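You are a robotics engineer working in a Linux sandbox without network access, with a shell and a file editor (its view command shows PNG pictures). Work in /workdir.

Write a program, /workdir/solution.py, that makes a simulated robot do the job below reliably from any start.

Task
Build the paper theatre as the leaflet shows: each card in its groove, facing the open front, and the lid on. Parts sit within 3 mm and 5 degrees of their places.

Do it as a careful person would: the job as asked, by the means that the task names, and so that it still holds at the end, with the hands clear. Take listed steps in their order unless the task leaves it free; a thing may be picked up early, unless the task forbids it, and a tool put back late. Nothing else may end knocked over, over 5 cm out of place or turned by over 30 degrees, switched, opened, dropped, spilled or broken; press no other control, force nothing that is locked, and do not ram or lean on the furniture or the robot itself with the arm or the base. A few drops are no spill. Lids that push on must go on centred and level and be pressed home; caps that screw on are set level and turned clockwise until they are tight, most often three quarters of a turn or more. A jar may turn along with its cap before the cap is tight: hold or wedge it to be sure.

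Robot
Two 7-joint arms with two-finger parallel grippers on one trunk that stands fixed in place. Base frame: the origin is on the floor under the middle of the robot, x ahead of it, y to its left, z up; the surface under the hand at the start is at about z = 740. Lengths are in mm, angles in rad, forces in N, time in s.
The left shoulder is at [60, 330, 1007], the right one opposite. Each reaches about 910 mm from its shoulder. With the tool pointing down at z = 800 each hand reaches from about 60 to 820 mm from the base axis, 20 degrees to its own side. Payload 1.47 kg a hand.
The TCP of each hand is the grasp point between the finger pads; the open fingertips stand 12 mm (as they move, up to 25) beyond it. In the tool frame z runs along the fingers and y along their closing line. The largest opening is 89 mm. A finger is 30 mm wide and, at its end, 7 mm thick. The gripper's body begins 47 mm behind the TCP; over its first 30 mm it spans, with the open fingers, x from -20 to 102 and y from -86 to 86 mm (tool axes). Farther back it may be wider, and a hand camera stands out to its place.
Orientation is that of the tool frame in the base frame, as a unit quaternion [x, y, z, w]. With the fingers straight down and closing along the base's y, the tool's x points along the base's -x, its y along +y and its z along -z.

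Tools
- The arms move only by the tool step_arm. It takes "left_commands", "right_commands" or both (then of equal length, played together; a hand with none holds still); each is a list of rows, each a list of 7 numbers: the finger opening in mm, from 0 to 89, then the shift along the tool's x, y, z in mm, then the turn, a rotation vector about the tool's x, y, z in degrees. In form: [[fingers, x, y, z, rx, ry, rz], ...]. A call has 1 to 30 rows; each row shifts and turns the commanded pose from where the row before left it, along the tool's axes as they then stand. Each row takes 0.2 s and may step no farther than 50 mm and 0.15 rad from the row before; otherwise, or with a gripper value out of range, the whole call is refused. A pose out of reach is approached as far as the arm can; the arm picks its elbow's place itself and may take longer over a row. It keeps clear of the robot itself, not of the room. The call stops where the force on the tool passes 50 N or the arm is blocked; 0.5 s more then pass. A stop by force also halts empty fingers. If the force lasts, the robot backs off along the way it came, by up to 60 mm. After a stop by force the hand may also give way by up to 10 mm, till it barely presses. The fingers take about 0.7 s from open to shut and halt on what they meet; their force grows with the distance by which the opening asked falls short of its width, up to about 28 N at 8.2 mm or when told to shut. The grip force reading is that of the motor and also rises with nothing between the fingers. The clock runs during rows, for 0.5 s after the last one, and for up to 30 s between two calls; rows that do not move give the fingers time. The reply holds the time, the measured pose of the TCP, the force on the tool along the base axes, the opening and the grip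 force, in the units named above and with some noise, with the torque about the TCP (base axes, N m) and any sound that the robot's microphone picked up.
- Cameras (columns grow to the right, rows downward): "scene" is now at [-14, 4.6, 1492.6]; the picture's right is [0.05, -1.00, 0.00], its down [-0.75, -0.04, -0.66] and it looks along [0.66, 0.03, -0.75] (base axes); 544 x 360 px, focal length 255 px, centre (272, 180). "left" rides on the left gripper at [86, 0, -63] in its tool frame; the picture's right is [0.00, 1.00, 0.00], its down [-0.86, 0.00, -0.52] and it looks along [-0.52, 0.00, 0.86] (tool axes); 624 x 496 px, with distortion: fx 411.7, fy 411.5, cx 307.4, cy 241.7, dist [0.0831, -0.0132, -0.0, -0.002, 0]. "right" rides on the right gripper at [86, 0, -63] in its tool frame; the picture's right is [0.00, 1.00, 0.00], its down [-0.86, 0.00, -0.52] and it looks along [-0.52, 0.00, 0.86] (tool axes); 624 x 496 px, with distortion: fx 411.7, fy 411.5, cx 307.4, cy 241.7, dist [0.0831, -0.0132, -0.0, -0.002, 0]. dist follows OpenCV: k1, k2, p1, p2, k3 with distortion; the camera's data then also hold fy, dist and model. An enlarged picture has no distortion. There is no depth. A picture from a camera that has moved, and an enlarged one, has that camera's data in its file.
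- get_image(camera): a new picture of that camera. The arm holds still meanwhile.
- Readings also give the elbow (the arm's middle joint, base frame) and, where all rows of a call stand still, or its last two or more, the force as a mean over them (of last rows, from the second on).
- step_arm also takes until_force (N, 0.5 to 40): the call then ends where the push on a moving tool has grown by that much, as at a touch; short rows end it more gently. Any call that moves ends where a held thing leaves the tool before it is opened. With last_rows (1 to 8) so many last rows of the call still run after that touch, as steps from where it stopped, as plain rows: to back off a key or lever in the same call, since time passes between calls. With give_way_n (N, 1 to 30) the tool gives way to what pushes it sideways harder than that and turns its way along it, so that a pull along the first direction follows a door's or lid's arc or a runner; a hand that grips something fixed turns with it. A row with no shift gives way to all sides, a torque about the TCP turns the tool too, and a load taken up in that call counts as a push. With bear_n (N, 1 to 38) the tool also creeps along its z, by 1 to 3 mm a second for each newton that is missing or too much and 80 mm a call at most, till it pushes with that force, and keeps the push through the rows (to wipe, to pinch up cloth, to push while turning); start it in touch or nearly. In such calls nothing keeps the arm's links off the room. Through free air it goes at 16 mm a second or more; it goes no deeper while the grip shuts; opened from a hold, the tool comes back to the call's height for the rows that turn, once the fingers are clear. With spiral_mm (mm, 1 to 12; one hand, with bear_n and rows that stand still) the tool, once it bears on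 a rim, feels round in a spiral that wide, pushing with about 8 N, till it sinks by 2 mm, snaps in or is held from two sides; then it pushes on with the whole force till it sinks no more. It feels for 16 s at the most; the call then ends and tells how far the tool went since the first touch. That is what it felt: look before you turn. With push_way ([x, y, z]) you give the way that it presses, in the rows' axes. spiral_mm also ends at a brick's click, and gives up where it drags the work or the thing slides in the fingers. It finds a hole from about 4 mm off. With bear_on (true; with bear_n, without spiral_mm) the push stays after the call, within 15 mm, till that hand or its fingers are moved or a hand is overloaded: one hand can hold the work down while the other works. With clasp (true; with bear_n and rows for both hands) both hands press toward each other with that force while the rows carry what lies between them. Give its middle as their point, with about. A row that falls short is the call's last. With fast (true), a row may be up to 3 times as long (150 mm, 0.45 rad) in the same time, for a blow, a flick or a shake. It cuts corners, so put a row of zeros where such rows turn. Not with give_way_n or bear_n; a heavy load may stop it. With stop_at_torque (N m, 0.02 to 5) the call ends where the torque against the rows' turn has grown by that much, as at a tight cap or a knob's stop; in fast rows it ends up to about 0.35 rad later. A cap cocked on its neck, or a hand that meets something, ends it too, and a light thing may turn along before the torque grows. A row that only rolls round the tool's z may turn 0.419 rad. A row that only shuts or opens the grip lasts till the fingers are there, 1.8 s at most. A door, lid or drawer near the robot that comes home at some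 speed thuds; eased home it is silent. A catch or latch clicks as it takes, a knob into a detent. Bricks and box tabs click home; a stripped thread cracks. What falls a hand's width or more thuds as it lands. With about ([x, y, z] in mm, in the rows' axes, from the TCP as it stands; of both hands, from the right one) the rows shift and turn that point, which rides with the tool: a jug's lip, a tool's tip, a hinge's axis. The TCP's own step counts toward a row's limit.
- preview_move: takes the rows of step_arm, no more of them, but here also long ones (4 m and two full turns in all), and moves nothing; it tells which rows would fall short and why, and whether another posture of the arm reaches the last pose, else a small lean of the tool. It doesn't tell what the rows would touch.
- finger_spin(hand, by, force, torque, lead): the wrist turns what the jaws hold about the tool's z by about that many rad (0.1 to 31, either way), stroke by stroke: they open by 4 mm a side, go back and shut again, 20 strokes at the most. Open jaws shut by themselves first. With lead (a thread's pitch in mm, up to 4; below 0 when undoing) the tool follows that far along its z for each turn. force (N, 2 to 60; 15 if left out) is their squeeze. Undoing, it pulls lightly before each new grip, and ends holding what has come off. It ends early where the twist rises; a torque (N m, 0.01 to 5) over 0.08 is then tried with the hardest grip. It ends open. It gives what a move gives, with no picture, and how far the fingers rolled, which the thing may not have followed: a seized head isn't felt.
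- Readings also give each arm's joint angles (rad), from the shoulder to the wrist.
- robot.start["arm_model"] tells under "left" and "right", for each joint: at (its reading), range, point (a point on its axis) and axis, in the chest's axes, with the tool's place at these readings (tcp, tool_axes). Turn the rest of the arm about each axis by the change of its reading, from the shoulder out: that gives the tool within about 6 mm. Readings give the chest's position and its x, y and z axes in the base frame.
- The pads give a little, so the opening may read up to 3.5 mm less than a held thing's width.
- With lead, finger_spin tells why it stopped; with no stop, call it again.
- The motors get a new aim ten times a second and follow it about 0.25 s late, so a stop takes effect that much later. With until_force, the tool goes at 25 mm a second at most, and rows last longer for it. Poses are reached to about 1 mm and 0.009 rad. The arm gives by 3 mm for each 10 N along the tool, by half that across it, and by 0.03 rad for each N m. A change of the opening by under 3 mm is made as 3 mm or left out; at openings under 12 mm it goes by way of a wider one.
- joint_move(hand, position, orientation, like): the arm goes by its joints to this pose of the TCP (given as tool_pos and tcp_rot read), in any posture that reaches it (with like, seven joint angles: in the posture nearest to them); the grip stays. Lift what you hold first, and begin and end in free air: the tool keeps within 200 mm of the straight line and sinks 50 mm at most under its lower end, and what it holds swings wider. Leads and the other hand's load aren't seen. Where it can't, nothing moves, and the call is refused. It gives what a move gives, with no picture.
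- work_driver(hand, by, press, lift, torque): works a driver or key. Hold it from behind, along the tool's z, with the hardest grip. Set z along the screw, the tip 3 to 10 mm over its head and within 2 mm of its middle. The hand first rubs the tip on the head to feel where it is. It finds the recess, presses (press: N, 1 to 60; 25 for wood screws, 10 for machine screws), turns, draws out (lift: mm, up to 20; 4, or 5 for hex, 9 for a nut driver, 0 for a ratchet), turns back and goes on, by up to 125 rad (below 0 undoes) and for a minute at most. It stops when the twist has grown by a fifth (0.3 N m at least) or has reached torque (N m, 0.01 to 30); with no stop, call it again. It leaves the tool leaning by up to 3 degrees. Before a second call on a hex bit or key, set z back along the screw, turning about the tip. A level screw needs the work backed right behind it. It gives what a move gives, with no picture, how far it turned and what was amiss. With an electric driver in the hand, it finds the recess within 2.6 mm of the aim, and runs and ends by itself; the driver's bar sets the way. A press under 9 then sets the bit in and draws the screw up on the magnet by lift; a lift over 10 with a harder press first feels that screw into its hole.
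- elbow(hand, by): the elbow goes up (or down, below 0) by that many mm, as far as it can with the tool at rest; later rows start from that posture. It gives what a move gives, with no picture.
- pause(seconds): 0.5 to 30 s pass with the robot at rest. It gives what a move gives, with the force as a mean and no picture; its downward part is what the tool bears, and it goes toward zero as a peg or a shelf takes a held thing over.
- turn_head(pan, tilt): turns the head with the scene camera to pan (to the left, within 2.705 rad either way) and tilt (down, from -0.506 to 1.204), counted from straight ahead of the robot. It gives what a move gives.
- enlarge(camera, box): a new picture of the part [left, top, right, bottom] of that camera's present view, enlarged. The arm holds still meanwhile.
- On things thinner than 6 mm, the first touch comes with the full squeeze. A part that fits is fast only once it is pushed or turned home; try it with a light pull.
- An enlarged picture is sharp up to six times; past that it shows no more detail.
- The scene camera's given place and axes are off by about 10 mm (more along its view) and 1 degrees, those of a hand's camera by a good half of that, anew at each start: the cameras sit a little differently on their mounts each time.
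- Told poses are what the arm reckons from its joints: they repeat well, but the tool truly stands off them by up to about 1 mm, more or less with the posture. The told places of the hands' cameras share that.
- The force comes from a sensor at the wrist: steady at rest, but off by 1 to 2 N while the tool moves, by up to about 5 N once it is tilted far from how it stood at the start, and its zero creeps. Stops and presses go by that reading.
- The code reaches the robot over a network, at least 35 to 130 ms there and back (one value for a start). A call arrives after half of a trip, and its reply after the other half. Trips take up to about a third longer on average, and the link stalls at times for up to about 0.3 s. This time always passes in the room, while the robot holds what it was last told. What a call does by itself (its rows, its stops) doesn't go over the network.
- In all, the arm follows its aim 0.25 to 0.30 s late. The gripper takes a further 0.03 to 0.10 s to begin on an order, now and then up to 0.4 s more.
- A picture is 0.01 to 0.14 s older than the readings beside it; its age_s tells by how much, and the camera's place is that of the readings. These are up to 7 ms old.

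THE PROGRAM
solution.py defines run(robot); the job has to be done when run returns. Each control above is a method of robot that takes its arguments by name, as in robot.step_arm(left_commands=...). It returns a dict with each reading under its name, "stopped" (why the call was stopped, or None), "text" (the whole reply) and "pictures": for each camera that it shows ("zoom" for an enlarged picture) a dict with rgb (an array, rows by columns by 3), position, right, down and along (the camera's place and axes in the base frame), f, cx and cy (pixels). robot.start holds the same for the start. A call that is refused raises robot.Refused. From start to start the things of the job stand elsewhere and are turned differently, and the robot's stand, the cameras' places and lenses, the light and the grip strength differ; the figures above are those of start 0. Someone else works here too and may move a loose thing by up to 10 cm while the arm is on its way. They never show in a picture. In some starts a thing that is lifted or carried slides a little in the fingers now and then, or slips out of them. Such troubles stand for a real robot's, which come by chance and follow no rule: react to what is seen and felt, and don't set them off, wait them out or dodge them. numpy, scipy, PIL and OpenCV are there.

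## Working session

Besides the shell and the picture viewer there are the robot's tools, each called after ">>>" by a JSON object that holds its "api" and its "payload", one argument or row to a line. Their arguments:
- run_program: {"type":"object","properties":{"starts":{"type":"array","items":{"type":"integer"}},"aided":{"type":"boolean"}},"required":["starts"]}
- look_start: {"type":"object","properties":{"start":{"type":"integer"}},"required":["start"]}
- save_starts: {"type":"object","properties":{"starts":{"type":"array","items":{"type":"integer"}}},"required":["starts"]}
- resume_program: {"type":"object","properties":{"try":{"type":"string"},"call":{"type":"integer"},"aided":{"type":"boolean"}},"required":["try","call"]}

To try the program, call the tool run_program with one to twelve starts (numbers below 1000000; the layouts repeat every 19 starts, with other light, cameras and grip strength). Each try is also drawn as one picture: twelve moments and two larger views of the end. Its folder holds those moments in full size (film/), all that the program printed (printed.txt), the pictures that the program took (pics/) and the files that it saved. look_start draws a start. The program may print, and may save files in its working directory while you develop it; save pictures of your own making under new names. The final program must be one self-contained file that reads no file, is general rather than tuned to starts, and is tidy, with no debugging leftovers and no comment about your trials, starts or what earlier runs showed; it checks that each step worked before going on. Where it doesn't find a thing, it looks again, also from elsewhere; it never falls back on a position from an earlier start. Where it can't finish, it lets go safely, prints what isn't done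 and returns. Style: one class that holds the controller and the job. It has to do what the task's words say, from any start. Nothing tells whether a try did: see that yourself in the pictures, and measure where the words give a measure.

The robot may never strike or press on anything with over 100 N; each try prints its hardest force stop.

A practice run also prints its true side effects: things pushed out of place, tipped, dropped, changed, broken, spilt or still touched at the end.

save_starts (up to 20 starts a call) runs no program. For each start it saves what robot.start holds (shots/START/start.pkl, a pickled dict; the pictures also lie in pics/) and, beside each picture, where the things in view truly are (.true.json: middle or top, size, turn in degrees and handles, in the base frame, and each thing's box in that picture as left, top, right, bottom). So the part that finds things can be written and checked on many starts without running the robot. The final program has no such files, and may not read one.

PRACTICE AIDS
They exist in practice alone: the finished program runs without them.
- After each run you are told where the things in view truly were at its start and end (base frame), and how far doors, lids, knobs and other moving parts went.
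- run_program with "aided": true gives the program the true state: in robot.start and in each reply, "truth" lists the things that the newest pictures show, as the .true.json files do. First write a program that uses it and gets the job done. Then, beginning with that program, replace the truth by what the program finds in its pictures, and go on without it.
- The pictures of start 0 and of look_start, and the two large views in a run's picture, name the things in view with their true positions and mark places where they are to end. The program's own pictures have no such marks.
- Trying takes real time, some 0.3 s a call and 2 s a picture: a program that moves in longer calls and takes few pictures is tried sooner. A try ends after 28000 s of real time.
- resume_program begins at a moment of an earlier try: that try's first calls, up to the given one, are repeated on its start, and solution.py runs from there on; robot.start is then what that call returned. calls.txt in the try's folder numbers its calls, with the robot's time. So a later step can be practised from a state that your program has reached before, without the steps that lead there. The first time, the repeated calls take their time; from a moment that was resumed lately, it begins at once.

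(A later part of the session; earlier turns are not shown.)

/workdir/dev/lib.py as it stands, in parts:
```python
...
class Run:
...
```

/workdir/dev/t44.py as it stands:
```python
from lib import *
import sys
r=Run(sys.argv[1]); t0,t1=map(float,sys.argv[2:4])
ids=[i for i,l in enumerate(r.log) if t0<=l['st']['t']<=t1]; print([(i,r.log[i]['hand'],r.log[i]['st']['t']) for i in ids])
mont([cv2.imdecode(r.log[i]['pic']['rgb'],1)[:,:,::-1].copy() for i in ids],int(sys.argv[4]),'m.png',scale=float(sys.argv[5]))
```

>>> {"api": "run_program", "payload": {
  "starts": [377,380,381,382,383,384,386,387,388,389,390,391],
  "aided": true
}}

```text
start 377: the program ran to its end; ended at 1050 s after 513 calls; force stops 0; side effects: none; picture: runs/095_start377/film.png
truly, at the start (base frame, mm): theatre case middle [649.0, 115.0, 791.0], turned 148.0 degrees; sky card middle [719.0, -261.0, 791.0], turned -92.0 degrees; mountain card middle [566.0, 311.0, 791.0], turned -91.0 degrees; pine card middle [648.0, 450.0, 791.0], turned -91.0 degrees; cottage card middle [624.0, -263.0, 791.0], turned -92.0 degrees; orchard card middle [493.0, 452.0, 791.0], turned -91.0 degrees; fence card middle [673.0, -124.0, 791.0], turned -92.0 degrees; arch card middle [724.0, 309.0, 791.0], turned -91.0 degrees; theatre lid middle [529.0, -130.0, 763.0], turned -92.0 degrees; paper theatre parts board middle [607.0, -187.0, 749.0], turned -92.0 degrees; paper theatre parts board middle [608.0, 380.0, 749.0], turned -91.0 degrees
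truly, at the end (base frame, mm): theatre case middle [429.0, 50.0, 791.0], turned -90.0 degrees; sky card middle [471.0, 50.0, 797.0], turned -90.0 degrees; mountain card middle [456.0, 50.0, 797.0], turned -90.0 degrees; pine card middle [441.0, 50.0, 797.0], turned -90.0 degrees; cottage card middle [426.0, 51.0, 797.0], turned -90.0 degrees; orchard card middle [411.0, 51.0, 797.0], turned -90.0 degrees; fence card middle [396.0, 50.0, 797.0], turned -90.0 degrees; arch card middle [381.0, 51.0, 797.0], turned -90.0 degrees; theatre lid middle [430.0, 51.0, 852.0], turned -90.0 degrees; paper theatre parts board middle [608.0, 380.0, 749.0], turned -91.0 degrees; paper theatre parts board middle [607.0, -187.0, 749.0], turned -92.0 degrees
Trying again, as the sky slipped out of the fingers.
Trying again, as the orchard slipped out of the fingers.
Trying again, as the arch slipped out of the fingers.
Trying again, as the lid was missed.
The theatre is built.

start 380: the program ran to its end; ended at 1379 s after 655 calls; force stops 0; side effects: none; picture: runs/095_start380/film.png
truly, at the start (base frame, mm): theatre case middle [691.0, 50.0, 791.0], turned -29.0 degrees; sky card middle [714.0, -336.0, 791.0], turned -97.0 degrees; mountain card middle [607.0, 251.0, 791.0], turned -97.0 degrees; pine card middle [704.0, 380.0, 791.0], turned -97.0 degrees; cottage card middle [619.0, -330.0, 791.0], turned -97.0 degrees; orchard card middle [550.0, 399.0, 791.0], turned -97.0 degrees; fence card middle [680.0, -196.0, 791.0], turned -97.0 degrees; arch card middle [764.0, 231.0, 791.0], turned -97.0 degrees; theatre lid middle [536.0, -189.0, 763.0], turned -97.0 degrees; paper theatre parts board middle [609.0, -253.0, 749.0], turned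 -97.0 degrees
truly, at the end (base frame, mm): theatre case middle [449.0, 30.0, 791.0], turned -90.0 degrees; sky card middle [491.0, 31.0, 797.0], turned -90.0 degrees; mountain card middle [476.0, 30.0, 797.0], turned -90.0 degrees; pine card middle [461.0, 30.0, 797.0], turned -90.0 degrees; cottage card middle [446.0, 30.0, 797.0], turned -90.0 degrees; orchard card middle [432.0, 30.0, 797.0], turned -90.0 degrees; fence card middle [416.0, 30.0, 797.0], turned -90.0 degrees; arch card middle [401.0, 31.0, 797.0], turned -90.0 degrees; theatre lid middle [449.0, 30.0, 852.0], turned -90.0 degrees; paper theatre parts board middle [657.0, 315.0, 749.0], turned -97.0 degrees; paper theatre parts board middle [609.0, -253.0, 749.0], turned -97.0 degrees
truly, parts that move: carton front wall turns from 90 (shut) to 0 (open) degrees: 0 at the start, 0 to 0 on the way, 0 at the end; carton right front ear turns from 90 (shut) to 0 (open) degrees: -0 at the start, -0 to -0 on the way, -0 at the end; carton left front ear turns from 90 (shut) to 0 (open) degrees: -0 at the start, -0 to -0 on the way, -0 at the end; carton left outer wall turns from 90 (shut) to 0 (open) degrees: -0 at the start, -0 to -0 on the way, -0 at the end
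Trying again, as the sky slipped out of the fingers.
Trying again, as the orchard slipped out of the fingers.
Trying again, as the arch slipped out of the fingers.
The theatre is built.

start 381: the program ran to its end; ended at 749 s after 362 calls; force stops 0; side effects: none; picture: runs/095_start381/film.png
truly, at the start (base frame, mm): theatre case middle [598.0, 101.0, 791.0], turned -139.0 degrees; sky card middle [670.0, -292.0, 791.0], turned -90.0 degrees; mountain card middle [576.0, 284.0, 791.0], turned -84.0 degrees; pine card middle [642.0, 431.0, 791.0], turned -84.0 degrees; cottage card middle [575.0, -296.0, 791.0], turned -90.0 degrees; orchard card middle [488.0, 416.0, 791.0], turned -84.0 degrees; fence card middle [621.0, -157.0, 791.0], turned -90.0 degrees; arch card middle [734.0, 300.0, 791.0], turned -84.0 degrees; theatre lid middle [478.0, -165.0, 763.0], turned -90.0 degrees; paper theatre parts board middle [557.0, -221.0, 749.0], turned -90.0 degrees; paper theatre parts board middle [611.0, 358.0, 749.0], turned -84.0 degrees
truly, at the end (base frame, mm): theatre case middle [450.0, 29.0, 791.0], turned -90.0 degrees; sky card middle [492.0, 30.0, 797.0], turned -90.0 degrees; mountain card middle [477.0, 29.0, 797.0], turned -90.0 degrees; pine card middle [461.0, 29.0, 797.0], turned -90.0 degrees; cottage card middle [446.0, 29.0, 797.0], turned -90.0 degrees; orchard card middle [431.0, 29.0, 797.0], turned -90.0 degrees; fence card middle [417.0, 29.0, 797.0], turned -90.0 degrees; arch card middle [401.0, 29.0, 797.0], turned -90.0 degrees; theatre lid middle [450.0, 29.0, 852.0], turned -90.0 degrees; paper theatre parts board middle [611.0, 358.0, 749.0], turned -84.0 degrees; paper theatre parts board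 middle [558.0, -221.0, 749.0], turned -90.0 degrees
Trying again, as the pine slipped out of the fingers.
Trying again, as the cottage slipped out of the fingers.
Trying again, as the arch slipped out of the fingers.
The theatre is built.

start 382: the program ran to its end; ended at 921 s after 450 calls; force stops 0; side effects: none; picture: runs/095_start382/film.png
truly, at the start (base frame, mm): theatre case middle [648.0, 136.0, 791.0], turned -84.0 degrees; sky card middle [747.0, -169.0, 791.0], turned -81.0 degrees; mountain card middle [609.0, 393.0, 791.0], turned -83.0 degrees; pine card middle [672.0, 542.0, 791.0], turned -83.0 degrees; cottage card middle [654.0, -188.0, 791.0], turned -81.0 degrees; orchard card middle [518.0, 524.0, 791.0], turned -83.0 degrees; fence card middle [678.0, -43.0, 791.0], turned -81.0 degrees; arch card middle [766.0, 412.0, 791.0], turned -83.0 degrees; theatre lid middle [550.0, -82.0, 763.0], turned -173.0 degrees; paper theatre parts board middle [642.0, 468.0, 749.0], turned -83.0 degrees; paper theatre leaflet middle [927.0, 225.0, 873.0], turned -92.0 degrees; paper theatre parts board middle [624.0, -117.0, 749.0], turned -81.0 degrees
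truly, at the end (base frame, mm): theatre case middle [400.0, 79.0, 791.0], turned -90.0 degrees; sky card middle [442.0, 78.0, 797.0], turned -90.0 degrees; mountain card middle [427.0, 79.0, 797.0], turned -90.0 degrees; pine card middle [412.0, 79.0, 797.0], turned -90.0 degrees; cottage card middle [397.0, 79.0, 797.0], turned -90.0 degrees; orchard card middle [382.0, 79.0, 797.0], turned -90.0 degrees; fence card middle [368.0, 79.0, 797.0], turned -90.0 degrees; arch card middle [352.0, 78.0, 797.0], turned -90.0 degrees; theatre lid middle [401.0, 79.0, 852.0], turned -90.0 degrees; paper theatre parts board middle [642.0, 468.0, 749.0], turned -83.0 degrees
Trying again, as the sky slipped out of the fingers.
Trying again, as the cottage slipped out of the fingers.
Trying again, as the fence slipped out of the fingers.
The theatre is built.

start 383: the program ran to its end; ended at 774 s after 438 calls; force stops 0; side effects: none; picture: runs/095_start383/film.png
truly, at the start (base frame, mm): theatre case middle [615.0, 78.0, 791.0], turned -67.0 degrees; sky card middle [676.0, -262.0, 791.0], turned -92.0 degrees; mountain card middle [579.0, 294.0, 791.0], turned -88.0 degrees; pine card middle [654.0, 437.0, 791.0], turned -88.0 degrees; cottage card middle [581.0, -263.0, 791.0], turned -92.0 degrees; orchard card middle [499.0, 431.0, 791.0], turned -88.0 degrees; fence card middle [631.0, -125.0, 791.0], turned -92.0 degrees; arch card middle [737.0, 300.0, 791.0], turned -88.0 degrees; theatre lid middle [487.0, -129.0, 763.0], turned -92.0 degrees; paper theatre parts board middle [618.0, 366.0, 749.0], turned -88.0 degrees
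truly, at the end (base frame, mm): theatre case middle [463.0, 48.0, 791.0], turned -99.0 degrees; sky card middle [505.0, 41.0, 797.0], turned -98.0 degrees; mountain card middle [490.0, 45.0, 797.0], turned -99.0 degrees; pine card middle [475.0, 46.0, 797.0], turned -98.0 degrees; cottage card middle [461.0, 49.0, 797.0], turned -99.0 degrees; orchard card middle [445.0, 50.0, 797.0], turned -98.0 degrees; fence card middle [430.0, 53.0, 797.0], turned -99.0 degrees; arch card middle [416.0, 55.0, 797.0], turned -99.0 degrees; theatre lid middle [464.0, 48.0, 852.0], turned -99.0 degrees; paper theatre parts board middle [618.0, 366.0, 749.0], turned -88.0 degrees; paper theatre parts board middle [565.0, -188.0, 749.0], turned -92.0 degrees
Trying again, as the sky slipped out of the fingers.
Trying again, as the sky could not be lined up with the case.
Trying again, as the sky could not be lined up with the case.
Trying again, as the cottage slipped out of the fingers.
Trying again, as the orchard slipped out of the fingers.
The theatre is built.

start 384: the program ran to its end; ended at 2048 s after 907 calls; force stops 0; side effects: none; picture: runs/095_start384/film.png
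truly, at the start (base frame, mm): theatre case middle [640.0, 72.0, 791.0], turned 116.0 degrees; sky card middle [693.0, -284.0, 791.0], turned -97.0 degrees; mountain card middle [571.0, 312.0, 791.0], turned -92.0 degrees; pine card middle [657.0, 449.0, 791.0], turned -92.0 degrees; cottage card middle [598.0, -277.0, 791.0], turned -97.0 degrees; orchard card middle [503.0, 455.0, 791.0], turned -92.0 degrees; fence card middle [660.0, -144.0, 791.0], turned -97.0 degrees; arch card middle [729.0, 305.0, 791.0], turned -92.0 degrees; theatre lid middle [516.0, -136.0, 763.0], turned -97.0 degrees; paper theatre parts board middle [589.0, -201.0, 749.0], turned -97.0 degrees
truly, at the end (base frame, mm): theatre case middle [438.0, 50.0, 791.0], turned -90.0 degrees; cottage card middle [435.0, 50.0, 797.0], turned -90.0 degrees; orchard card middle [419.0, 50.0, 797.0], turned -90.0 degrees; fence card middle [405.0, 49.0, 797.0], turned -90.0 degrees; arch card middle [390.0, 50.0, 797.0], turned -90.0 degrees; theatre lid middle [438.0, 49.0, 852.0], turned -89.0 degrees; paper theatre parts board middle [616.0, 380.0, 749.0], turned -92.0 degrees; paper theatre parts board middle [589.0, -201.0, 749.0], turned -97.0 degrees
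Trying again, as the mountain slipped out of the fingers.
Trying again, as the pine slipped out of the fingers.
Trying again, as the arch slipped out of the fingers.
Trying again, as the arch card slipped out of the fingers.
The theatre is built.

start 386: the program ran to its end; ended at 1595 s after 745 calls; force stops 0; side effects: none; picture: runs/095_start386/film.png
truly, at the start (base frame, mm): theatre case middle [608.0, 122.0, 791.0], turned 88.0 degrees; sky card middle [705.0, -291.0, 791.0], turned -90.0 degrees; mountain card middle [563.0, 312.0, 791.0], turned -90.0 degrees; pine card middle [642.0, 453.0, 791.0], turned -90.0 degrees; cottage card middle [610.0, -296.0, 791.0], turned -90.0 degrees; orchard card middle [487.0, 452.0, 791.0], turned -90.0 degrees; fence card middle [656.0, -156.0, 791.0], turned -90.0 degrees; arch card middle [721.0, 313.0, 791.0], turned -90.0 degrees; theatre lid middle [512.0, -166.0, 763.0], turned -90.0 degrees
truly, at the end (base frame, mm): theatre case middle [450.0, 29.0, 791.0], turned -90.0 degrees; sky card middle [491.0, 29.0, 797.0], turned -90.0 degrees; mountain card middle [476.0, 29.0, 797.0], turned -90.0 degrees; pine card middle [461.0, 30.0, 797.0], turned -90.0 degrees; cottage card middle [446.0, 30.0, 797.0], turned -90.0 degrees; orchard card middle [431.0, 30.0, 797.0], turned -90.0 degrees; fence card middle [417.0, 29.0, 797.0], turned -90.0 degrees; arch card middle [402.0, 29.0, 797.0], turned -90.0 degrees; theatre lid middle [450.0, 30.0, 852.0], turned -90.0 degrees; paper theatre parts board middle [604.0, 382.0, 749.0], turned -90.0 degrees; paper theatre parts board middle [592.0, -221.0, 749.0], turned -90.0 degrees
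Trying again, as the mountain slipped out of the fingers.
Trying again, as the cottage slipped out of the fingers.
Trying again, as the orchard slipped out of the fingers.
The theatre is built.

start 387: the program ran to its end; ended at 1258 s after 584 calls; force stops 0; side effects: none; picture: runs/095_start387/film.png
truly, at the start (base frame, mm): theatre case middle [649.0, 111.0, 791.0], turned -41.0 degrees; sky card middle [712.0, -306.0, 791.0], turned -101.0 degrees; mountain card middle [615.0, 307.0, 791.0], turned -91.0 degrees; pine card middle [698.0, 445.0, 791.0], turned -91.0 degrees; cottage card middle [618.0, -292.0, 791.0], turned -101.0 degrees; orchard card middle [543.0, 448.0, 791.0], turned -91.0 degrees; fence card middle [690.0, -164.0, 791.0], turned -101.0 degrees; arch card middle [773.0, 304.0, 791.0], turned -91.0 degrees; theatre lid middle [547.0, -146.0, 763.0], turned -101.0 degrees; paper theatre parts board middle [614.0, -215.0, 749.0], turned -101.0 degrees
truly, at the end (base frame, mm): theatre case middle [440.0, 30.0, 791.0], turned -90.0 degrees; cottage card middle [437.0, 30.0, 797.0], turned -91.0 degrees; orchard card middle [422.0, 30.0, 797.0], turned -90.0 degrees; fence card middle [407.0, 31.0, 797.0], turned -90.0 degrees; arch card middle [392.0, 31.0, 797.0], turned -90.0 degrees; theatre lid middle [440.0, 31.0, 852.0], turned -90.0 degrees; paper theatre parts board middle [655.0, 352.0, 749.0], turned -92.0 degrees; paper theatre parts board middle [614.0, -215.0, 749.0], turned -101.0 degrees
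truly, parts that move: carton right front ear turns from 90 (shut) to 0 (open) degrees: -0 at the start, -0 to -0 on the way, -0 at the end; carton front wall turns from 90 (shut) to 0 (open) degrees: 0 at the start, 0 to 0 on the way, 0 at the end
Trying again, as the cottage slipped out of the fingers.
Trying again, as the fence slipped out of the fingers.
Trying again, as the arch slipped out of the fingers.
The theatre is built.

start 388: the program ran to its end; ended at 2652 s after 1131 calls; force stops 0; side effects: none; picture: runs/095_start388/film.png
truly, at the start (base frame, mm): theatre case middle [589.0, 114.0, 791.0], turned -29.0 degrees; sky card middle [700.0, -297.0, 791.0], turned -97.0 degrees; mountain card middle [560.0, 286.0, 791.0], turned -88.0 degrees; pine card middle [634.0, 429.0, 791.0], turned -88.0 degrees; cottage card middle [605.0, -289.0, 791.0], turned -97.0 degrees; orchard card middle [480.0, 423.0, 791.0], turned -88.0 degrees; fence card middle [668.0, -156.0, 791.0], turned -97.0 degrees; arch card middle [718.0, 292.0, 791.0], turned -88.0 degrees; theatre lid middle [524.0, -148.0, 763.0], turned -97.0 degrees; paper theatre parts board middle [596.0, -213.0, 749.0], turned -97.0 degrees; paper theatre parts board middle [599.0, 358.0, 749.0], turned -88.0 degrees
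truly, at the end (base frame, mm): theatre case middle [462.0, 58.0, 791.0], turned -98.0 degrees; sky card middle [503.0, 52.0, 797.0], turned -98.0 degrees; mountain card middle [488.0, 55.0, 797.0], turned -98.0 degrees; pine card middle [474.0, 57.0, 797.0], turned -98.0 degrees; cottage card middle [459.0, 58.0, 797.0], turned -98.0 degrees; orchard card middle [444.0, 60.0, 797.0], turned -98.0 degrees; fence card middle [429.0, 63.0, 797.0], turned -98.0 degrees; arch card middle [414.0, 65.0, 797.0], turned -98.0 degrees; theatre lid middle [463.0, 59.0, 852.0], turned -98.0 degrees; paper theatre parts board middle [599.0, 358.0, 749.0], turned -88.0 degrees; paper theatre parts board middle [597.0, -213.0, 749.0], turned -97.0 degrees
truly, parts that move: carton left inner wall turns from 90 (shut) to 0 (open) degrees: -0 at the start, -0 to -0 on the way, -0 at the end
Trying again, as the sky card slipped out of the fingers.
Trying again, as the sky slipped out of the fingers.
Trying again, as the sky slipped out of the fingers.
Trying again, as the mountain slipped out of the fingers.
Trying again, as the cottage slipped out of the fingers.
The theatre is built.

start 389: the program ran to its end; ended at 737 s after 376 calls; force stops 0; side effects: none; picture: runs/095_start389/film.png
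truly, at the start (base frame, mm): theatre case middle [650.0, 60.0, 791.0], turned 3.0 degrees; sky card middle [702.0, -240.0, 791.0], turned -68.0 degrees; mountain card middle [561.0, 268.0, 791.0], turned -80.0 degrees; pine card middle [615.0, 419.0, 791.0], turned -80.0 degrees; cottage card middle [616.0, -280.0, 791.0], turned -68.0 degrees; orchard card middle [463.0, 392.0, 791.0], turned -80.0 degrees; fence card middle [606.0, -133.0, 791.0], turned -68.0 degrees; arch card middle [717.0, 295.0, 791.0], turned -80.0 degrees; theatre lid middle [468.0, -212.0, 763.0], turned -64.0 degrees; paper theatre parts board middle [571.0, -217.0, 749.0], turned -68.0 degrees
truly, at the end (base frame, mm): theatre case middle [449.0, 28.0, 791.0], turned -90.0 degrees; sky card middle [492.0, 28.0, 797.0], turned -90.0 degrees; mountain card middle [476.0, 27.0, 797.0], turned -90.0 degrees; pine card middle [461.0, 28.0, 797.0], turned -90.0 degrees; cottage card middle [447.0, 28.0, 797.0], turned -90.0 degrees; orchard card middle [432.0, 28.0, 797.0], turned -90.0 degrees; fence card middle [416.0, 28.0, 797.0], turned -90.0 degrees; arch card middle [402.0, 28.0, 797.0], turned -90.0 degrees; theatre lid middle [449.0, 28.0, 852.0], turned -90.0 degrees; paper theatre parts board middle [589.0, 344.0, 749.0], turned -80.0 degrees; paper theatre parts board middle [571.0, -217.0, 749.0], turned -68.0 degrees
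Trying again, as the sky slipped out of the fingers.
Trying again, as the pine slipped out of the fingers.
Trying again, as the orchard slipped out of the fingers.
The theatre is built.

start 390: the program ran to its end; ended at 622 s after 306 calls; force stops 0; side effects: none; picture: runs/095_start390/film.png
truly, at the start (base frame, mm): theatre case middle [688.0, 86.0, 791.0], turned 98.0 degrees; sky card middle [729.0, -320.0, 791.0], turned -93.0 degrees; mountain card middle [607.0, 260.0, 791.0], turned -88.0 degrees; pine card middle [682.0, 402.0, 791.0], turned -88.0 degrees; cottage card middle [634.0, -321.0, 791.0], turned -93.0 degrees; orchard card middle [527.0, 397.0, 791.0], turned -88.0 degrees; fence card middle [686.0, -183.0, 791.0], turned -93.0 degrees; arch card middle [765.0, 265.0, 791.0], turned -88.0 degrees; theatre lid middle [522.0, -187.0, 763.0], turned -66.0 degrees; paper theatre parts board middle [646.0, 331.0, 749.0], turned -88.0 degrees
truly, at the end (base frame, mm): theatre case middle [449.0, 29.0, 791.0], turned -90.0 degrees; sky card middle [491.0, 29.0, 797.0], turned -90.0 degrees; mountain card middle [476.0, 29.0, 797.0], turned -90.0 degrees; pine card middle [461.0, 30.0, 797.0], turned -90.0 degrees; cottage card middle [446.0, 30.0, 797.0], turned -90.0 degrees; orchard card middle [431.0, 29.0, 797.0], turned -90.0 degrees; fence card middle [416.0, 30.0, 797.0], turned -90.0 degrees; arch card middle [401.0, 29.0, 797.0], turned -90.0 degrees; theatre lid middle [450.0, 29.0, 852.0], turned -90.0 degrees; paper theatre parts board middle [646.0, 331.0, 749.0], turned -88.0 degrees; paper theatre parts board middle [619.0, -245.0, 749.0], turned -93.0 degrees
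Trying again, as the sky slipped out of the fingers.
Trying again, as the pine slipped out of the fingers.
Trying again, as the orchard slipped out of the fingers.
The theatre is built.

start 391: the program ran to its end; ended at 1138 s after 569 calls; force stops 0; side effects: none; picture: runs/095_start391/film.png
truly, at the start (base frame, mm): theatre case middle [579.0, 79.0, 791.0], turned -93.0 degrees; sky card middle [721.0, -256.0, 791.0], turned -90.0 degrees; mountain card middle [561.0, 280.0, 791.0], turned -85.0 degrees; pine card middle [629.0, 426.0, 791.0], turned -85.0 degrees; cottage card middle [626.0, -261.0, 791.0], turned -90.0 degrees; orchard card middle [474.0, 413.0, 791.0], turned -85.0 degrees; fence card middle [672.0, -121.0, 791.0], turned -90.0 degrees; arch card middle [718.0, 293.0, 791.0], turned -85.0 degrees; theatre lid middle [529.0, -130.0, 763.0], turned -90.0 degrees; paper theatre parts board middle [596.0, 353.0, 749.0], turned -85.0 degrees; paper theatre parts board middle [608.0, -185.0, 749.0], turned -90.0 degrees
truly, at the end (base frame, mm): theatre case middle [449.0, 59.0, 791.0], turned -90.0 degrees; sky card middle [491.0, 60.0, 797.0], turned -90.0 degrees; mountain card middle [476.0, 59.0, 797.0], turned -90.0 degrees; pine card middle [461.0, 59.0, 797.0], turned -90.0 degrees; cottage card middle [446.0, 60.0, 797.0], turned -90.0 degrees; orchard card middle [431.0, 60.0, 797.0], turned -90.0 degrees; fence card middle [416.0, 59.0, 797.0], turned -90.0 degrees; arch card middle [400.0, 59.0, 797.0], turned -90.0 degrees; theatre lid middle [449.0, 59.0, 852.0], turned -90.0 degrees; paper theatre parts board middle [602.0, 351.0, 749.0], turned -84.0 degrees; paper theatre parts board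 middle [608.0, -185.0, 749.0], turned -90.0 degrees
Trying again, as the orchard slipped out of the fingers.
Trying again, as the fence slipped out of the fingers.
Trying again, as the arch slipped out of the fingers.
The theatre is built.
```

```bash
cd /workdir/dev; mkdir -p v11; cp p[1-7]_{head,models,ctrl,vision,job,recover,main}.py v11/ 2>/dev/null; ./sm.sh 095; grep -n -E "sight|RAISED|INJECT|grip|faces|hand over" ../runs/095_start383/log.txt | sed -n 3,60p | cut -c1-210
```

```text
095_start377:
  #61 sky 4/13: (674,-210,57) rd20.0p+ seated.
  #169 orchard 5/14: (424,354,4) plan4 D D D D D D D ld14s+ seated.
  #412 arch 3/14: (736,242,11) ld10s+ H H seated. lid?1.00,1.00 on:1.00
095_start380:
  #59 sky 6/14: (635,-214,50) rd20.0p+ seated.
  #178 orchard 7/13: (445,252,0) plan3 D D D plan2 D D D ld14s+ H seated.
  #391 arch 8/14: (552,117,1) planinf plan5 MOVE plan5 D D D D D D D D ld10s+ MOVE seated. on:1.00
095_start381:
  #98 pine 14/15: (476,38,117) ld20.0p+ seated.
  #162 cottage 3/12: (526,-286,19) ld10s+ H H seated.
  #275 arch 5/14: (618,244,14) ld14s+ H H seated. on:1.00
095_start382:
  #58 sky 10/13: (505,32,10) rd10s+ H H seated.
  #174 cottage 5/13: (539,-113,18) rd10s+ H seated.
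  #258 fence 7/12: (507,28,11) plan5 plan1 MOVE plan1 D rd10s+ !#368 H H MOVE seated. on:1.00
095_start383:
  #61 sky 12/13: (449,61,35) ld14s+ seated.
  #247 cottage 4/12: (521,-203,18) rd10s+ H seated.
  #312 orchard 2/13: (549,433,14) ld14s+ H H seated. on:1.00
095_start384:
  #79 mountain 5/11: (490,217,5) plan1 D plan1 D plan1 D plan1 D plan1 D plan1 D plan4 D D D D D D ld10s+ seated.
  #377 pine 6/15: (556,336,17) ld14s+ H seated.
  #496 arch 7/14: (552,170,1) planinf plan5 MOVE plan5 D D D D D D D D ld10s+ [#703 the arch card slipped out of the fingers] plan4 D D D D D D ld14s+ H MOVE seated. on:1.00
095_start386:
  #77 mountain 6/11: (478,190,4) plan3 D D D D plan1 D plan1 d? D plan5 plan5 D D D D D D D D ld14s+ seated.
  #464 cottage 9/12: (434,-161,15) rd10s+ H seated.
  #539 orchard 8/14: (410,260,4) plan4 D D D D D ld10s+ seated. on:1.00
095_start387:
  #114 cottage 7/13: (476,-142,15) rd10s+ H H seated.
  #206 fence 11/12: (428,30,120) ld20.0p+ seated.
  #260 arch 4/15: (696,274,7) plan5 plan5 plan5 D D D D D D D !#409 plan1 D plan1 D plan2 D D ld14s+ H seated. on:1.00
095_start388: stand?0.98
  #73 sky 9/13: (572,20,0) plan9 plan7 MOVE plan7 D D D D D D D D D ld14s+ H MOVE plan2 D plan2 D plan4 D plan2 D D plan11 planinf planinf D D D D D D D D D D D D plan4 D D D D D ld14s+ H H seated.
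  #917 mountain 3/10: (514,283,14) ld10s+ H seated.
  #1001 cottage 11/13: (458,-29,57) rd8p+ H seated. on:1.00
095_start389:
  #59 sky 12/12: (490,24,134) ld20.0p+ seated.
  #134 pine 5/14: (538,332,15) ld14s+ H seated.
  #217 orchard 2/13: (411,384,11) ld14s+ H H seated. on:1.00
095_start390:
  #61 sky 4/14: (691,-269,50) rd20.0p+ seated.
  #142 pine 5/14: (597,325,14) ld14s+ H seated.
  #224 orchard 2/13: stand?0.98 seated. on:1.00
095_start391:
  #132 orchard 12/13: (433,65,118) ld20.0p+ seated.
  #187 fence 11/11: (413,65,134) ld20.0p+ seated.
  #243 arch 10/13: (485,245,10) plan1 D D plan4 D D D D D D plan3 D D ld14s+ H H seated. on:1.00
33:131.6 #57 grip right 0.00 -> 1.70
36:140.5 #61 INJECT sky 12/13 [492.50 54.80 968.60]
57:176.5 #87 grip left 0.00 -> 8.00
62:201.4 #95 faces sky [[0.00 [180 0 0]] [0.00 [0 0 180]] [0.68 [0 0 0]] [-0.65 [0 180 0]]]
63:201.4 #95 read_faces -> <9.75 0.05 52.17 -0.56 178.87 -0.16>
96:242.1 #139 faces sky [[0.00 [180 0 0]] [0.00 [0 0 180]] [0.61 [0 0 0]] [-0.60 [0 180 0]]]
97:242.1 #139 read_faces -> <7.27 0.16 54.53 -0.50 175.41 -0.03>
124:280.5 #177 faces sky [[0.00 [180 0 0]] [0.00 [0 0 180]] [0.60 [0 0 0]] [-0.61 [0 180 0]]]
125:280.5 #177 read_faces -> <6.28 0.06 59.34 -0.39 173.18 -0.13>
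128:283.5 #180 sight sky [0.93 0.91] <0.89 41.45 177.72 -0.08 4.11 0.32> <6.67 0.53 60.47 0.04 173.26 -0.37> <465.00 50.13 739.86 0.15 -0.09 -98.95>
131:285.7 #183 sight sky [0.94 0.87] <1.84 41.80 156.71 -0.04 4.11 -0.21> <6.63 0.56 60.46 -0.09 173.24 -0.15> <464.87 50.20 739.91 0.10 -0.05 -98.91>
132:297.6 #187 grip left 20.00 -> 19.90
140:313.2 #194 grip left 0.00 -> 1.30
144:318.4 #198 sight mountain [0.95 0.97] <2.38 26.89 178.89 -0.12 3.81 0.06> <-0.11 -0.26 50.68 179.88 -0.24 0.07> <464.49 50.72 739.95 0.14 0.08 -98.92>
147:320.4 #201 sight mountain [0.96 1.00] <2.65 26.12 157.83 -0.11 3.73 0.06> <-0.15 -0.50 50.36 179.83 -0.16 -0.14> <464.43 50.47 740.16 0.05 0.09 -98.96>
152:326.4 #206 sight mountain [0.96 0.91] <3.84 26.78 148.77 0.26 3.97 0.29> <-0.21 -0.36 50.33 -179.90 0.09 0.06> <464.69 49.87 740.15 0.06 0.05 -99.09>
156:331.2 #211 sight mountain [0.97 0.95] <1.97 27.30 179.26 -0.10 3.97 0.20> <-0.10 -0.34 50.41 179.94 -0.17 0.03> <464.68 50.16 739.95 0.13 0.04 -99.10>
159:333.3 #214 sight mountain [0.97 0.96] <1.46 26.84 157.01 -0.11 3.92 0.22> <0.02 -0.38 50.30 179.85 -0.13 -0.04> <464.61 49.99 740.04 0.07 0.12 -99.14>
160:344.9 #218 grip left 20.00 -> 19.90
168:358.0 #225 grip left 0.00 -> 1.30
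172:364.0 #229 sight pine [0.96 0.92] <1.62 12.25 174.11 -0.29 4.08 -0.07> <-0.07 -0.60 54.89 179.99 -0.15 0.24> <464.73 49.49 740.03 0.07 -0.01 -99.17>
175:366.1 #232 sight pine [0.97 0.95] <1.77 11.71 157.13 -0.29 4.08 -0.07> <0.17 -0.65 55.10 179.99 -0.15 0.09> <464.79 49.57 739.99 0.12 0.04 -99.17>
176:378.0 #236 grip left 20.00 -> 19.90
184:391.7 #243 grip right 0.00 -> 1.30
186:398.9 #247 INJECT cottage 4/12 [529.20 -125.30 970.90]
207:434.4 #273 grip right 0.00 -> 5.70
212:458.6 #281 faces cottage [[0.00 [0 0 0]] [0.00 [0 180 0]] [0.98 [180 0 0]] [0.01 [0 0 180]]]
213:458.6 #281 read_faces -> <22.04 0.05 78.56 122.91 -0.42 131.29>
214:458.6 #281 hand over 0 [93.78 176.22 86.22 3.78]
216:480.0 #287 grip left 0.00 -> 1.70
218:481.6 #288 grip right 30.00 -> 30.00
222:493.8 #294 sight cottage [0.98 0.94] <3.25 -2.40 174.12 -0.24 0.07 0.13> <3.38 -0.34 54.15 179.72 -0.04 -6.19> <464.85 49.27 739.93 0.10 -0.02 -99.20>
225:496.0 #297 sight cottage [0.97 0.91] <1.65 -2.98 156.75 -0.06 3.93 0.05> <3.71 -0.60 53.93 179.78 0.05 -6.40> <464.64 49.02 740.04 0.08 0.00 -99.20>
226:507.6 #301 grip left 20.00 -> 19.90
234:520.9 #308 grip left 0.00 -> 1.30
236:527.6 #312 INJECT orchard 2/13 [489.70 353.90 972.00]
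258:559.5 #339 grip left 0.00 -> 5.20
263:584.2 #347 faces orchard [[0.71 [180 0 0]] [-0.33 [0 0 180]] [-0.33 [0 0 0]] [-0.33 [0 180 0]]]
264:584.2 #347 read_faces -> <-61.57 0.09 56.27 3.48 -0.42 -179.80>
265:584.2 #347 hand over 3 [177.77 87.78 2.23 92.22]
267:605.2 #353 grip right 0.00 -> 1.70
269:606.8 #354 grip left 30.00 -> 30.00
271:616.0 #358 hand over 0 [90.00 180.00 90.00 0.00]
273:637.1 #364 grip left 0.00 -> 1.70
275:638.9 #365 grip right 30.00 -> 30.00
279:651.2 #371 sight orchard [0.98 0.94] <0.72 -18.03 173.80 0.02 3.58 0.31> <-0.16 -0.54 54.96 179.86 -0.03 -0.38> <464.70 49.54 739.89 0.09 0.06 -99.21>
282:653.3 #374 sight orchard [0.97 0.96] <1.34 -18.36 156.98 -0.09 4.02 -0.18> <-0.32 -0.41 55.23 179.89 -0.07 -0.37> <464.65 49.48 739.88 0.08 0.01 -99.19>
283:665.1 #378 grip left 20.00 -> 19.90
291:680.0 #385 grip right 0.00 -> 1.30
295:685.0 #389 sight fence [0.96 0.87] <3.59 -32.98 174.94 0.04 3.41 0.21> <-1.19 1.02 54.34 0.64 179.54 -0.49> <464.75 49.88 739.80 0.13 0.02 -98.98>
298:687.1 #392 sight fence [0.96 0.89] <2.34 -34.19 158.05 -0.40 3.79 -0.08> <-1.40 0.39 53.66 0.07 179.44 0.11> <464.51 49.65 739.89 0.13 0.02 -98.97>
299:698.7 #396 grip right 20.00 -> 19.90
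307:713.2 #403 grip left 0.00 -> 1.70
311:719.0 #407 sight arch [0.97 0.93] <1.99 -48.58 178.04 -0.20 4.26 0.07> <1.23 -0.18 51.21 179.90 -0.40 0.26> <464.23 48.97 740.13 0.07 0.01 -98.82>
314:721.0 #410 sight arch [0.94 0.99] <1.90 -48.02 156.56 -0.04 3.86 0.08> <0.95 -0.44 50.78 179.92 -0.43 0.53> <464.04 49.01 740.32 0.07 0.03 -98.81>
315:732.6 #414 grip left 20.00 -> 19.90
323:749.3 #421 grip right 0.00 -> 21.60
326:753.9 #425 sight lid [0.94 1.00] <2.17 2.69 150.29 -3.10 3.22 -3.33> <0.50 -1.35 25.23 123.49 130.89 -0.05> <464.12 49.19 739.92 -0.04 -0.00 -98.73>
```

```bash
cd /workdir/dev; sed -n 63,80p ../runs/095_start383/log.txt | cut -c1-170; sed -n 121,128p ../runs/095_start383/log.txt | cut -c1-170; grep -B3 -A4 "STOP #368" ../runs/095_start382/log.txt | cut -c1-260;  grep -B3 -A3 "STOP #409" ../runs/095_start387/log.txt | cut -c1-260; python3 t44.py 095_start383 202 210 2 1.0
```

```text
201.4 #95 read_faces -> <9.75 0.05 52.17 -0.56 178.87 -0.16>
204.0 #98 locate view40:scene sky -> [0.15 <494.44 59.36 917.73 3.26 3.00 -90.11>]
204.0 #98 locate view40:scene case -> [0.44 <464.65 50.94 740.00 0.04 -0.03 -99.01>]
204.0 #99 locate view42:scene case -> [0.51 <464.60 50.81 740.01 0.03 -0.09 -98.99>]
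206.5 #102 locate view43:scene sky -> [0.17 <494.08 59.30 920.48 3.32 2.86 -90.33>]
206.5 #102 locate view43:scene case -> [0.45 <464.78 50.91 739.99 0.07 -0.05 -99.04>]
206.5 #103 locate view45:scene case -> [0.46 <464.70 50.81 739.99 0.06 -0.11 -99.00>]
209.0 #106 locate view46:scene sky -> [0.20 <494.19 59.27 923.31 3.32 2.90 -90.39>]
209.0 #106 locate view46:scene case -> [0.44 <464.81 50.89 739.96 0.07 -0.07 -99.04>]
209.0 #107 locate view48:scene case -> [0.48 <464.70 50.83 739.97 0.05 -0.11 -99.01>]
211.5 #110 locate view49:scene sky -> [0.21 <494.25 59.31 926.04 3.28 2.87 -90.22>]
211.5 #110 locate view49:scene case -> [0.48 <464.71 50.90 740.00 0.05 -0.04 -99.03>]
211.5 #111 locate view51:scene case -> [0.53 <464.68 50.82 740.03 0.05 -0.10 -99.02>]
213.9 #114 locate view52:scene sky -> [0.23 <494.11 59.34 929.00 3.28 2.90 -90.16>]
213.9 #114 locate view52:scene case -> [0.48 <464.78 50.91 739.97 0.07 -0.05 -99.05>]
213.9 #115 locate view54:scene case -> [0.56 <464.73 50.84 739.96 0.06 -0.09 -99.00>]
216.4 #118 locate view55:scene sky -> [0.24 <494.28 59.52 932.80 3.28 2.98 -90.32>]
216.4 #118 locate view55:scene case -> [0.47 <464.82 50.90 739.95 0.07 -0.06 -99.04>]
263.0 #171 locate view94:scene case -> [0.04 <586.65 -68.89 739.98 -0.00 -0.05 -147.67>]
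274.6 #175 locate view95:scene sky -> [0.98 <429.06 -3.21 980.22 -27.30 27.33 86.85>]
280.5 #177 locate view96:scene sky -> [0.96 <429.58 1.75 973.17 -40.23 -40.38 -83.51>]
280.5 #177 faces sky [[0.00 [180 0 0]] [0.00 [0 0 180]] [0.60 [0 0 0]] [-0.61 [0 180 0]]]
280.5 #177 read_faces -> <6.28 0.06 59.34 -0.39 173.18 -0.13>
283.5 #180 locate view97:scene sky -> [1.00 <505.45 43.49 917.51 3.65 2.89 -98.69>]
283.5 #180 locate view97:scene case -> [0.96 <464.81 50.86 739.95 0.04 -0.05 -99.03>]
283.5 #180 sight sky [0.93 0.91] <0.89 41.45 177.72 -0.08 4.11 0.32> <6.67 0.53 60.47 0.04 173.26 -0.37> <465.00 50.13 739.86 0.15 -0.09 -98.95>
738.2 #365 grip left 0.00 -> 1.00
738.2 #365 both [3.70 -1.00 0.60] [-1.80 0.40 0.10]
739.9 #366 grip right 30.00 -> 30.10
   STOP #368 step_arm: stopped in row 17 (right hand): the arm was blocked (forearm on something o F [1.8, -0.9, 0.3] [0.1, 0.0, -0.1] T [0.11, 0.22, -0.21] [0.01, 0.04, 0.01] gap 1.0 30.1
753.3 #371 hand_over -> <0.00 0.00 65.00 -127.28 0.00 127.28>
753.3 #371 hand over 0 [90.00 0.00 90.00 180.00]
754.6 #373 locate view132:scene fence -> [0.93 <430.12 -3.06 983.98 33.89 -35.88 84.78>]
770.3 #377 grip right 0.00 -> 1.80
866.7 #404 next_stroke -> [left 40.00 <351.67 124.16 767.39 -177.15 -1.03 -31.24> <319.09 112.30 767.39 -177.15 -1.03 -31.24>]
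   STOP #406 step_arm: stopped in row 23 (left hand): the force on the tool changed by as much as  F [0.5, 0.9, -0.3] [-0.2, -0.4, -0.3] T [-0.09, 0.03, -0.06] [0.05, -0.05, 0.01] gap 40.0 88.8
878.5 #407 touched True 0.51 40.00
   STOP #409 step_arm: stopped in row 9 (left hand): the arm was blocked (hand on something outsid F [-0.1, 1.8, 0.9] [0.0, -0.7, -0.4] T [-0.16, 0.0, -0.1] [0.1, -0.03, 0.02] gap 40.0 88.8
883.0 #410 dragged [0.10 1.20 -0.10]
890.0 #413 locate view152:scene case -> [0.94 <440.87 30.64 739.95 0.00 0.08 -90.23>]
890.0 #414 locate view153:scene lid -> [1.00 <545.27 -145.22 757.88 0.05 0.05 -101.49>]
[(40, 'scene', 204.0), (41, 'left', 204.0), (42, 'scene', 204.0), (43, 'scene', 206.5), (44, 'left', 206.5), (45, 'scene', 206.5), (46, 'scene', 209.0), (47, 'left', 209.0), (48, 'scene', 209.0)]
```

View /workdir/dev/m.png

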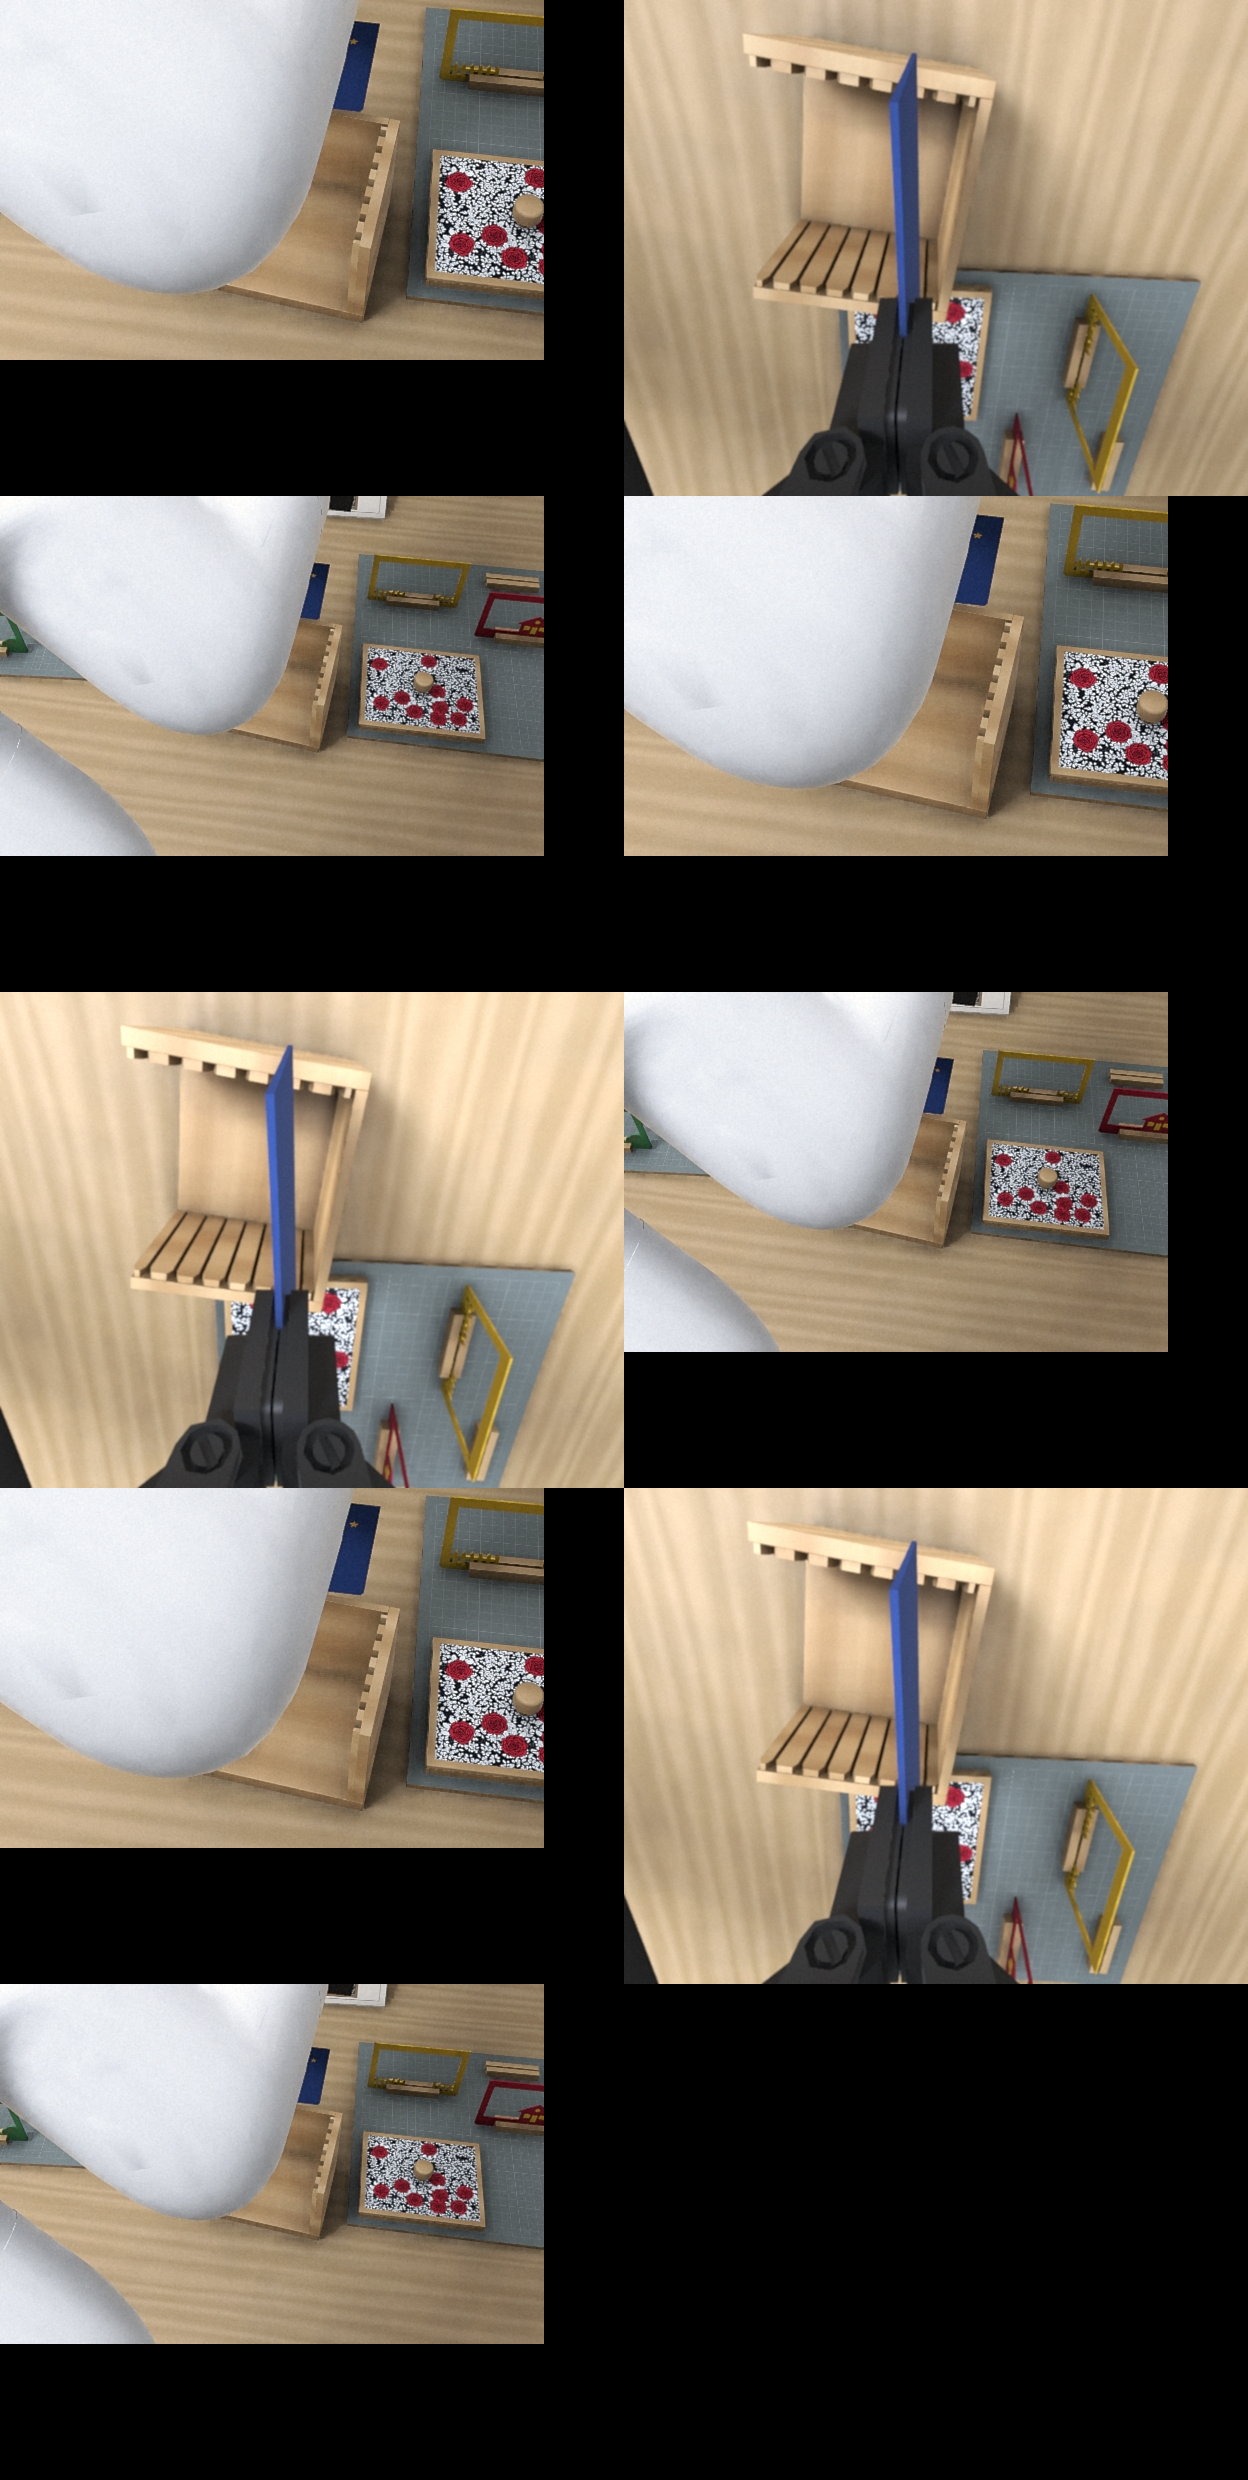

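```bash
cd /workdir/dev; python3 - <<'E'
from lib import *
r=Run('095_start383')
for i,l in enumerate(r.log):
    st=l['st']
    if (170<st['t']<206 or 230<st['t']<247 or 270<st['t']<320) and l['hand']=='scene': print(i,st['t'],st['left_joint angles'],st['left_elbow'],st['left_tool_pos'])
E
grep "STOP #368" ../runs/095_start382/log.txt;  python3 - <<'E'
import sys; sys.path.insert(0,'/workdir/dev')
from lib import *
r=Run('095_start382')
for i,l in enumerate(r.log):
    st=l['st']
    if 700<st['t']<760: print(i,l['hand'],st['t'],st['right_joint angles'],st['right_elbow'],st['right_tool_pos'])
E
```

```text
38 195.5 [2.58, 0.347, -2.299, 2.288, 1.154, 1.173, -1.831] [23.9, 261.0, 1293.9] [431.0, 38.5, 1018.5]
39 201.4 [2.327, 0.482, -2.122, 2.278, 1.264, 1.318, 1.248] [15.9, 218.0, 1278.9] [430.9, 38.0, 1018.5]
40 204.0 [1.726, 0.731, -1.478, 1.731, 0.654, 1.401, 1.705] [80.9, 125.0, 1222.0] [494.4, 44.2, 969.3]
42 204.0 [1.726, 0.731, -1.478, 1.731, 0.654, 1.401, 1.705] [80.9, 125.0, 1222.0] [494.4, 44.2, 969.3]
64 231.0 [1.84, -0.194, -2.084, 1.735, -0.178, 1.312, -1.78] [126.1, 397.0, 1289.9] [540.4, 499.3, 1029.8]
65 231.0 [1.84, -0.194, -2.084, 1.735, -0.178, 1.312, -1.78] [126.1, 397.0, 1289.9] [540.4, 499.3, 1029.8]
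66 231.0 [1.84, -0.194, -2.084, 1.735, -0.178, 1.312, -1.78] [126.1, 397.0, 1289.9] [540.4, 499.3, 1029.8]
67 231.0 [1.84, -0.194, -2.084, 1.735, -0.178, 1.312, -1.78] [126.1, 397.0, 1289.9] [540.4, 499.3, 1029.8]
68 231.0 [1.84, -0.194, -2.084, 1.735, -0.178, 1.312, -1.78] [126.1, 397.0, 1289.9] [540.4, 499.3, 1029.8]
69 236.3 [2.302, 0.51, -2.11, 2.276, 1.274, 1.346, -1.887] [13.9, 210.9, 1276.0] [429.2, 38.5, 1019.2]
70 242.1 [2.124, 0.696, -2.037, 2.272, 1.396, 1.532, 1.22] [10.8, 161.1, 1247.0] [429.2, 38.9, 1019.0]
71 245.0 [1.684, 1.002, -1.616, 1.611, 0.853, 1.578, 1.475] [84.1, 80.1, 1167.0] [502.5, 27.9, 971.3]
73 245.0 [1.684, 1.002, -1.616, 1.611, 0.853, 1.578, 1.475] [84.1, 80.1, 1167.0] [502.5, 27.9, 971.3]
95 274.6 [1.506, -0.476, -0.981, 2.377, 0.459, 0.681, -1.379] [95.9, 441.1, 1280.9] [428.7, 38.6, 1019.3]
96 280.5 [0.977, -0.276, -0.525, 2.337, 0.789, 0.838, 1.531] [62.0, 375.0, 1300.9] [429.6, 39.1, 1019.7]
97 283.5 [1.026, 0.319, -0.415, 1.63, -0.044, 1.307, 2.058] [149.0, 223.0, 1270.2] [502.3, 25.0, 975.8]
99 285.7 [1.023, 0.333, -0.408, 1.672, -0.04, 1.251, 2.056] [151.0, 220.0, 1268.1] [502.3, 24.2, 954.8]
101 303.8 [0.44, 0.147, -0.838, 1.737, 0.112, 1.307, -1.988] [146.9, 332.1, 1291.9] [539.5, 499.4, 1030.3]
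103 318.4 [0.974, 0.197, -0.387, 1.803, 0.014, 1.185, -1.14] [135.2, 254.0, 1285.2] [489.7, 40.3, 969.4]
   STOP #368 step_arm: stopped in row 17 (right hand): the arm was blocked (forearm on something o F [1.8, -0.9, 0.3] [0.1, 0.0, -0.1] T [0.11, 0.22, -0.21] [0.01, 0.04, 0.01] gap 1.0 30.1
129 scene 714.9 [-1.18, 1.194, 1.883, 2.342, -0.731, 0.805, -0.517] [208.0, -557.1, 1130.0] [429.7, -38.8, 1019.1]
130 scene 720.8 [-1.541, 0.543, 2.08, 2.379, 0.337, 0.658, 1.852] [110.0, -457.8, 1271.2] [430.5, -39.1, 1018.5]
131 scene 722.5 [-1.475, 0.518, 2.103, 2.3, 0.375, 0.658, 1.901] [116.9, -447.0, 1275.0] [430.6, -5.0, 1054.2]
132 scene 754.6 [-0.389, 0.105, 0.052, 1.733, -0.005, 1.304, -1.904] [137.8, -359.0, 1293.0] [540.4, -499.8, 1030.0]
```

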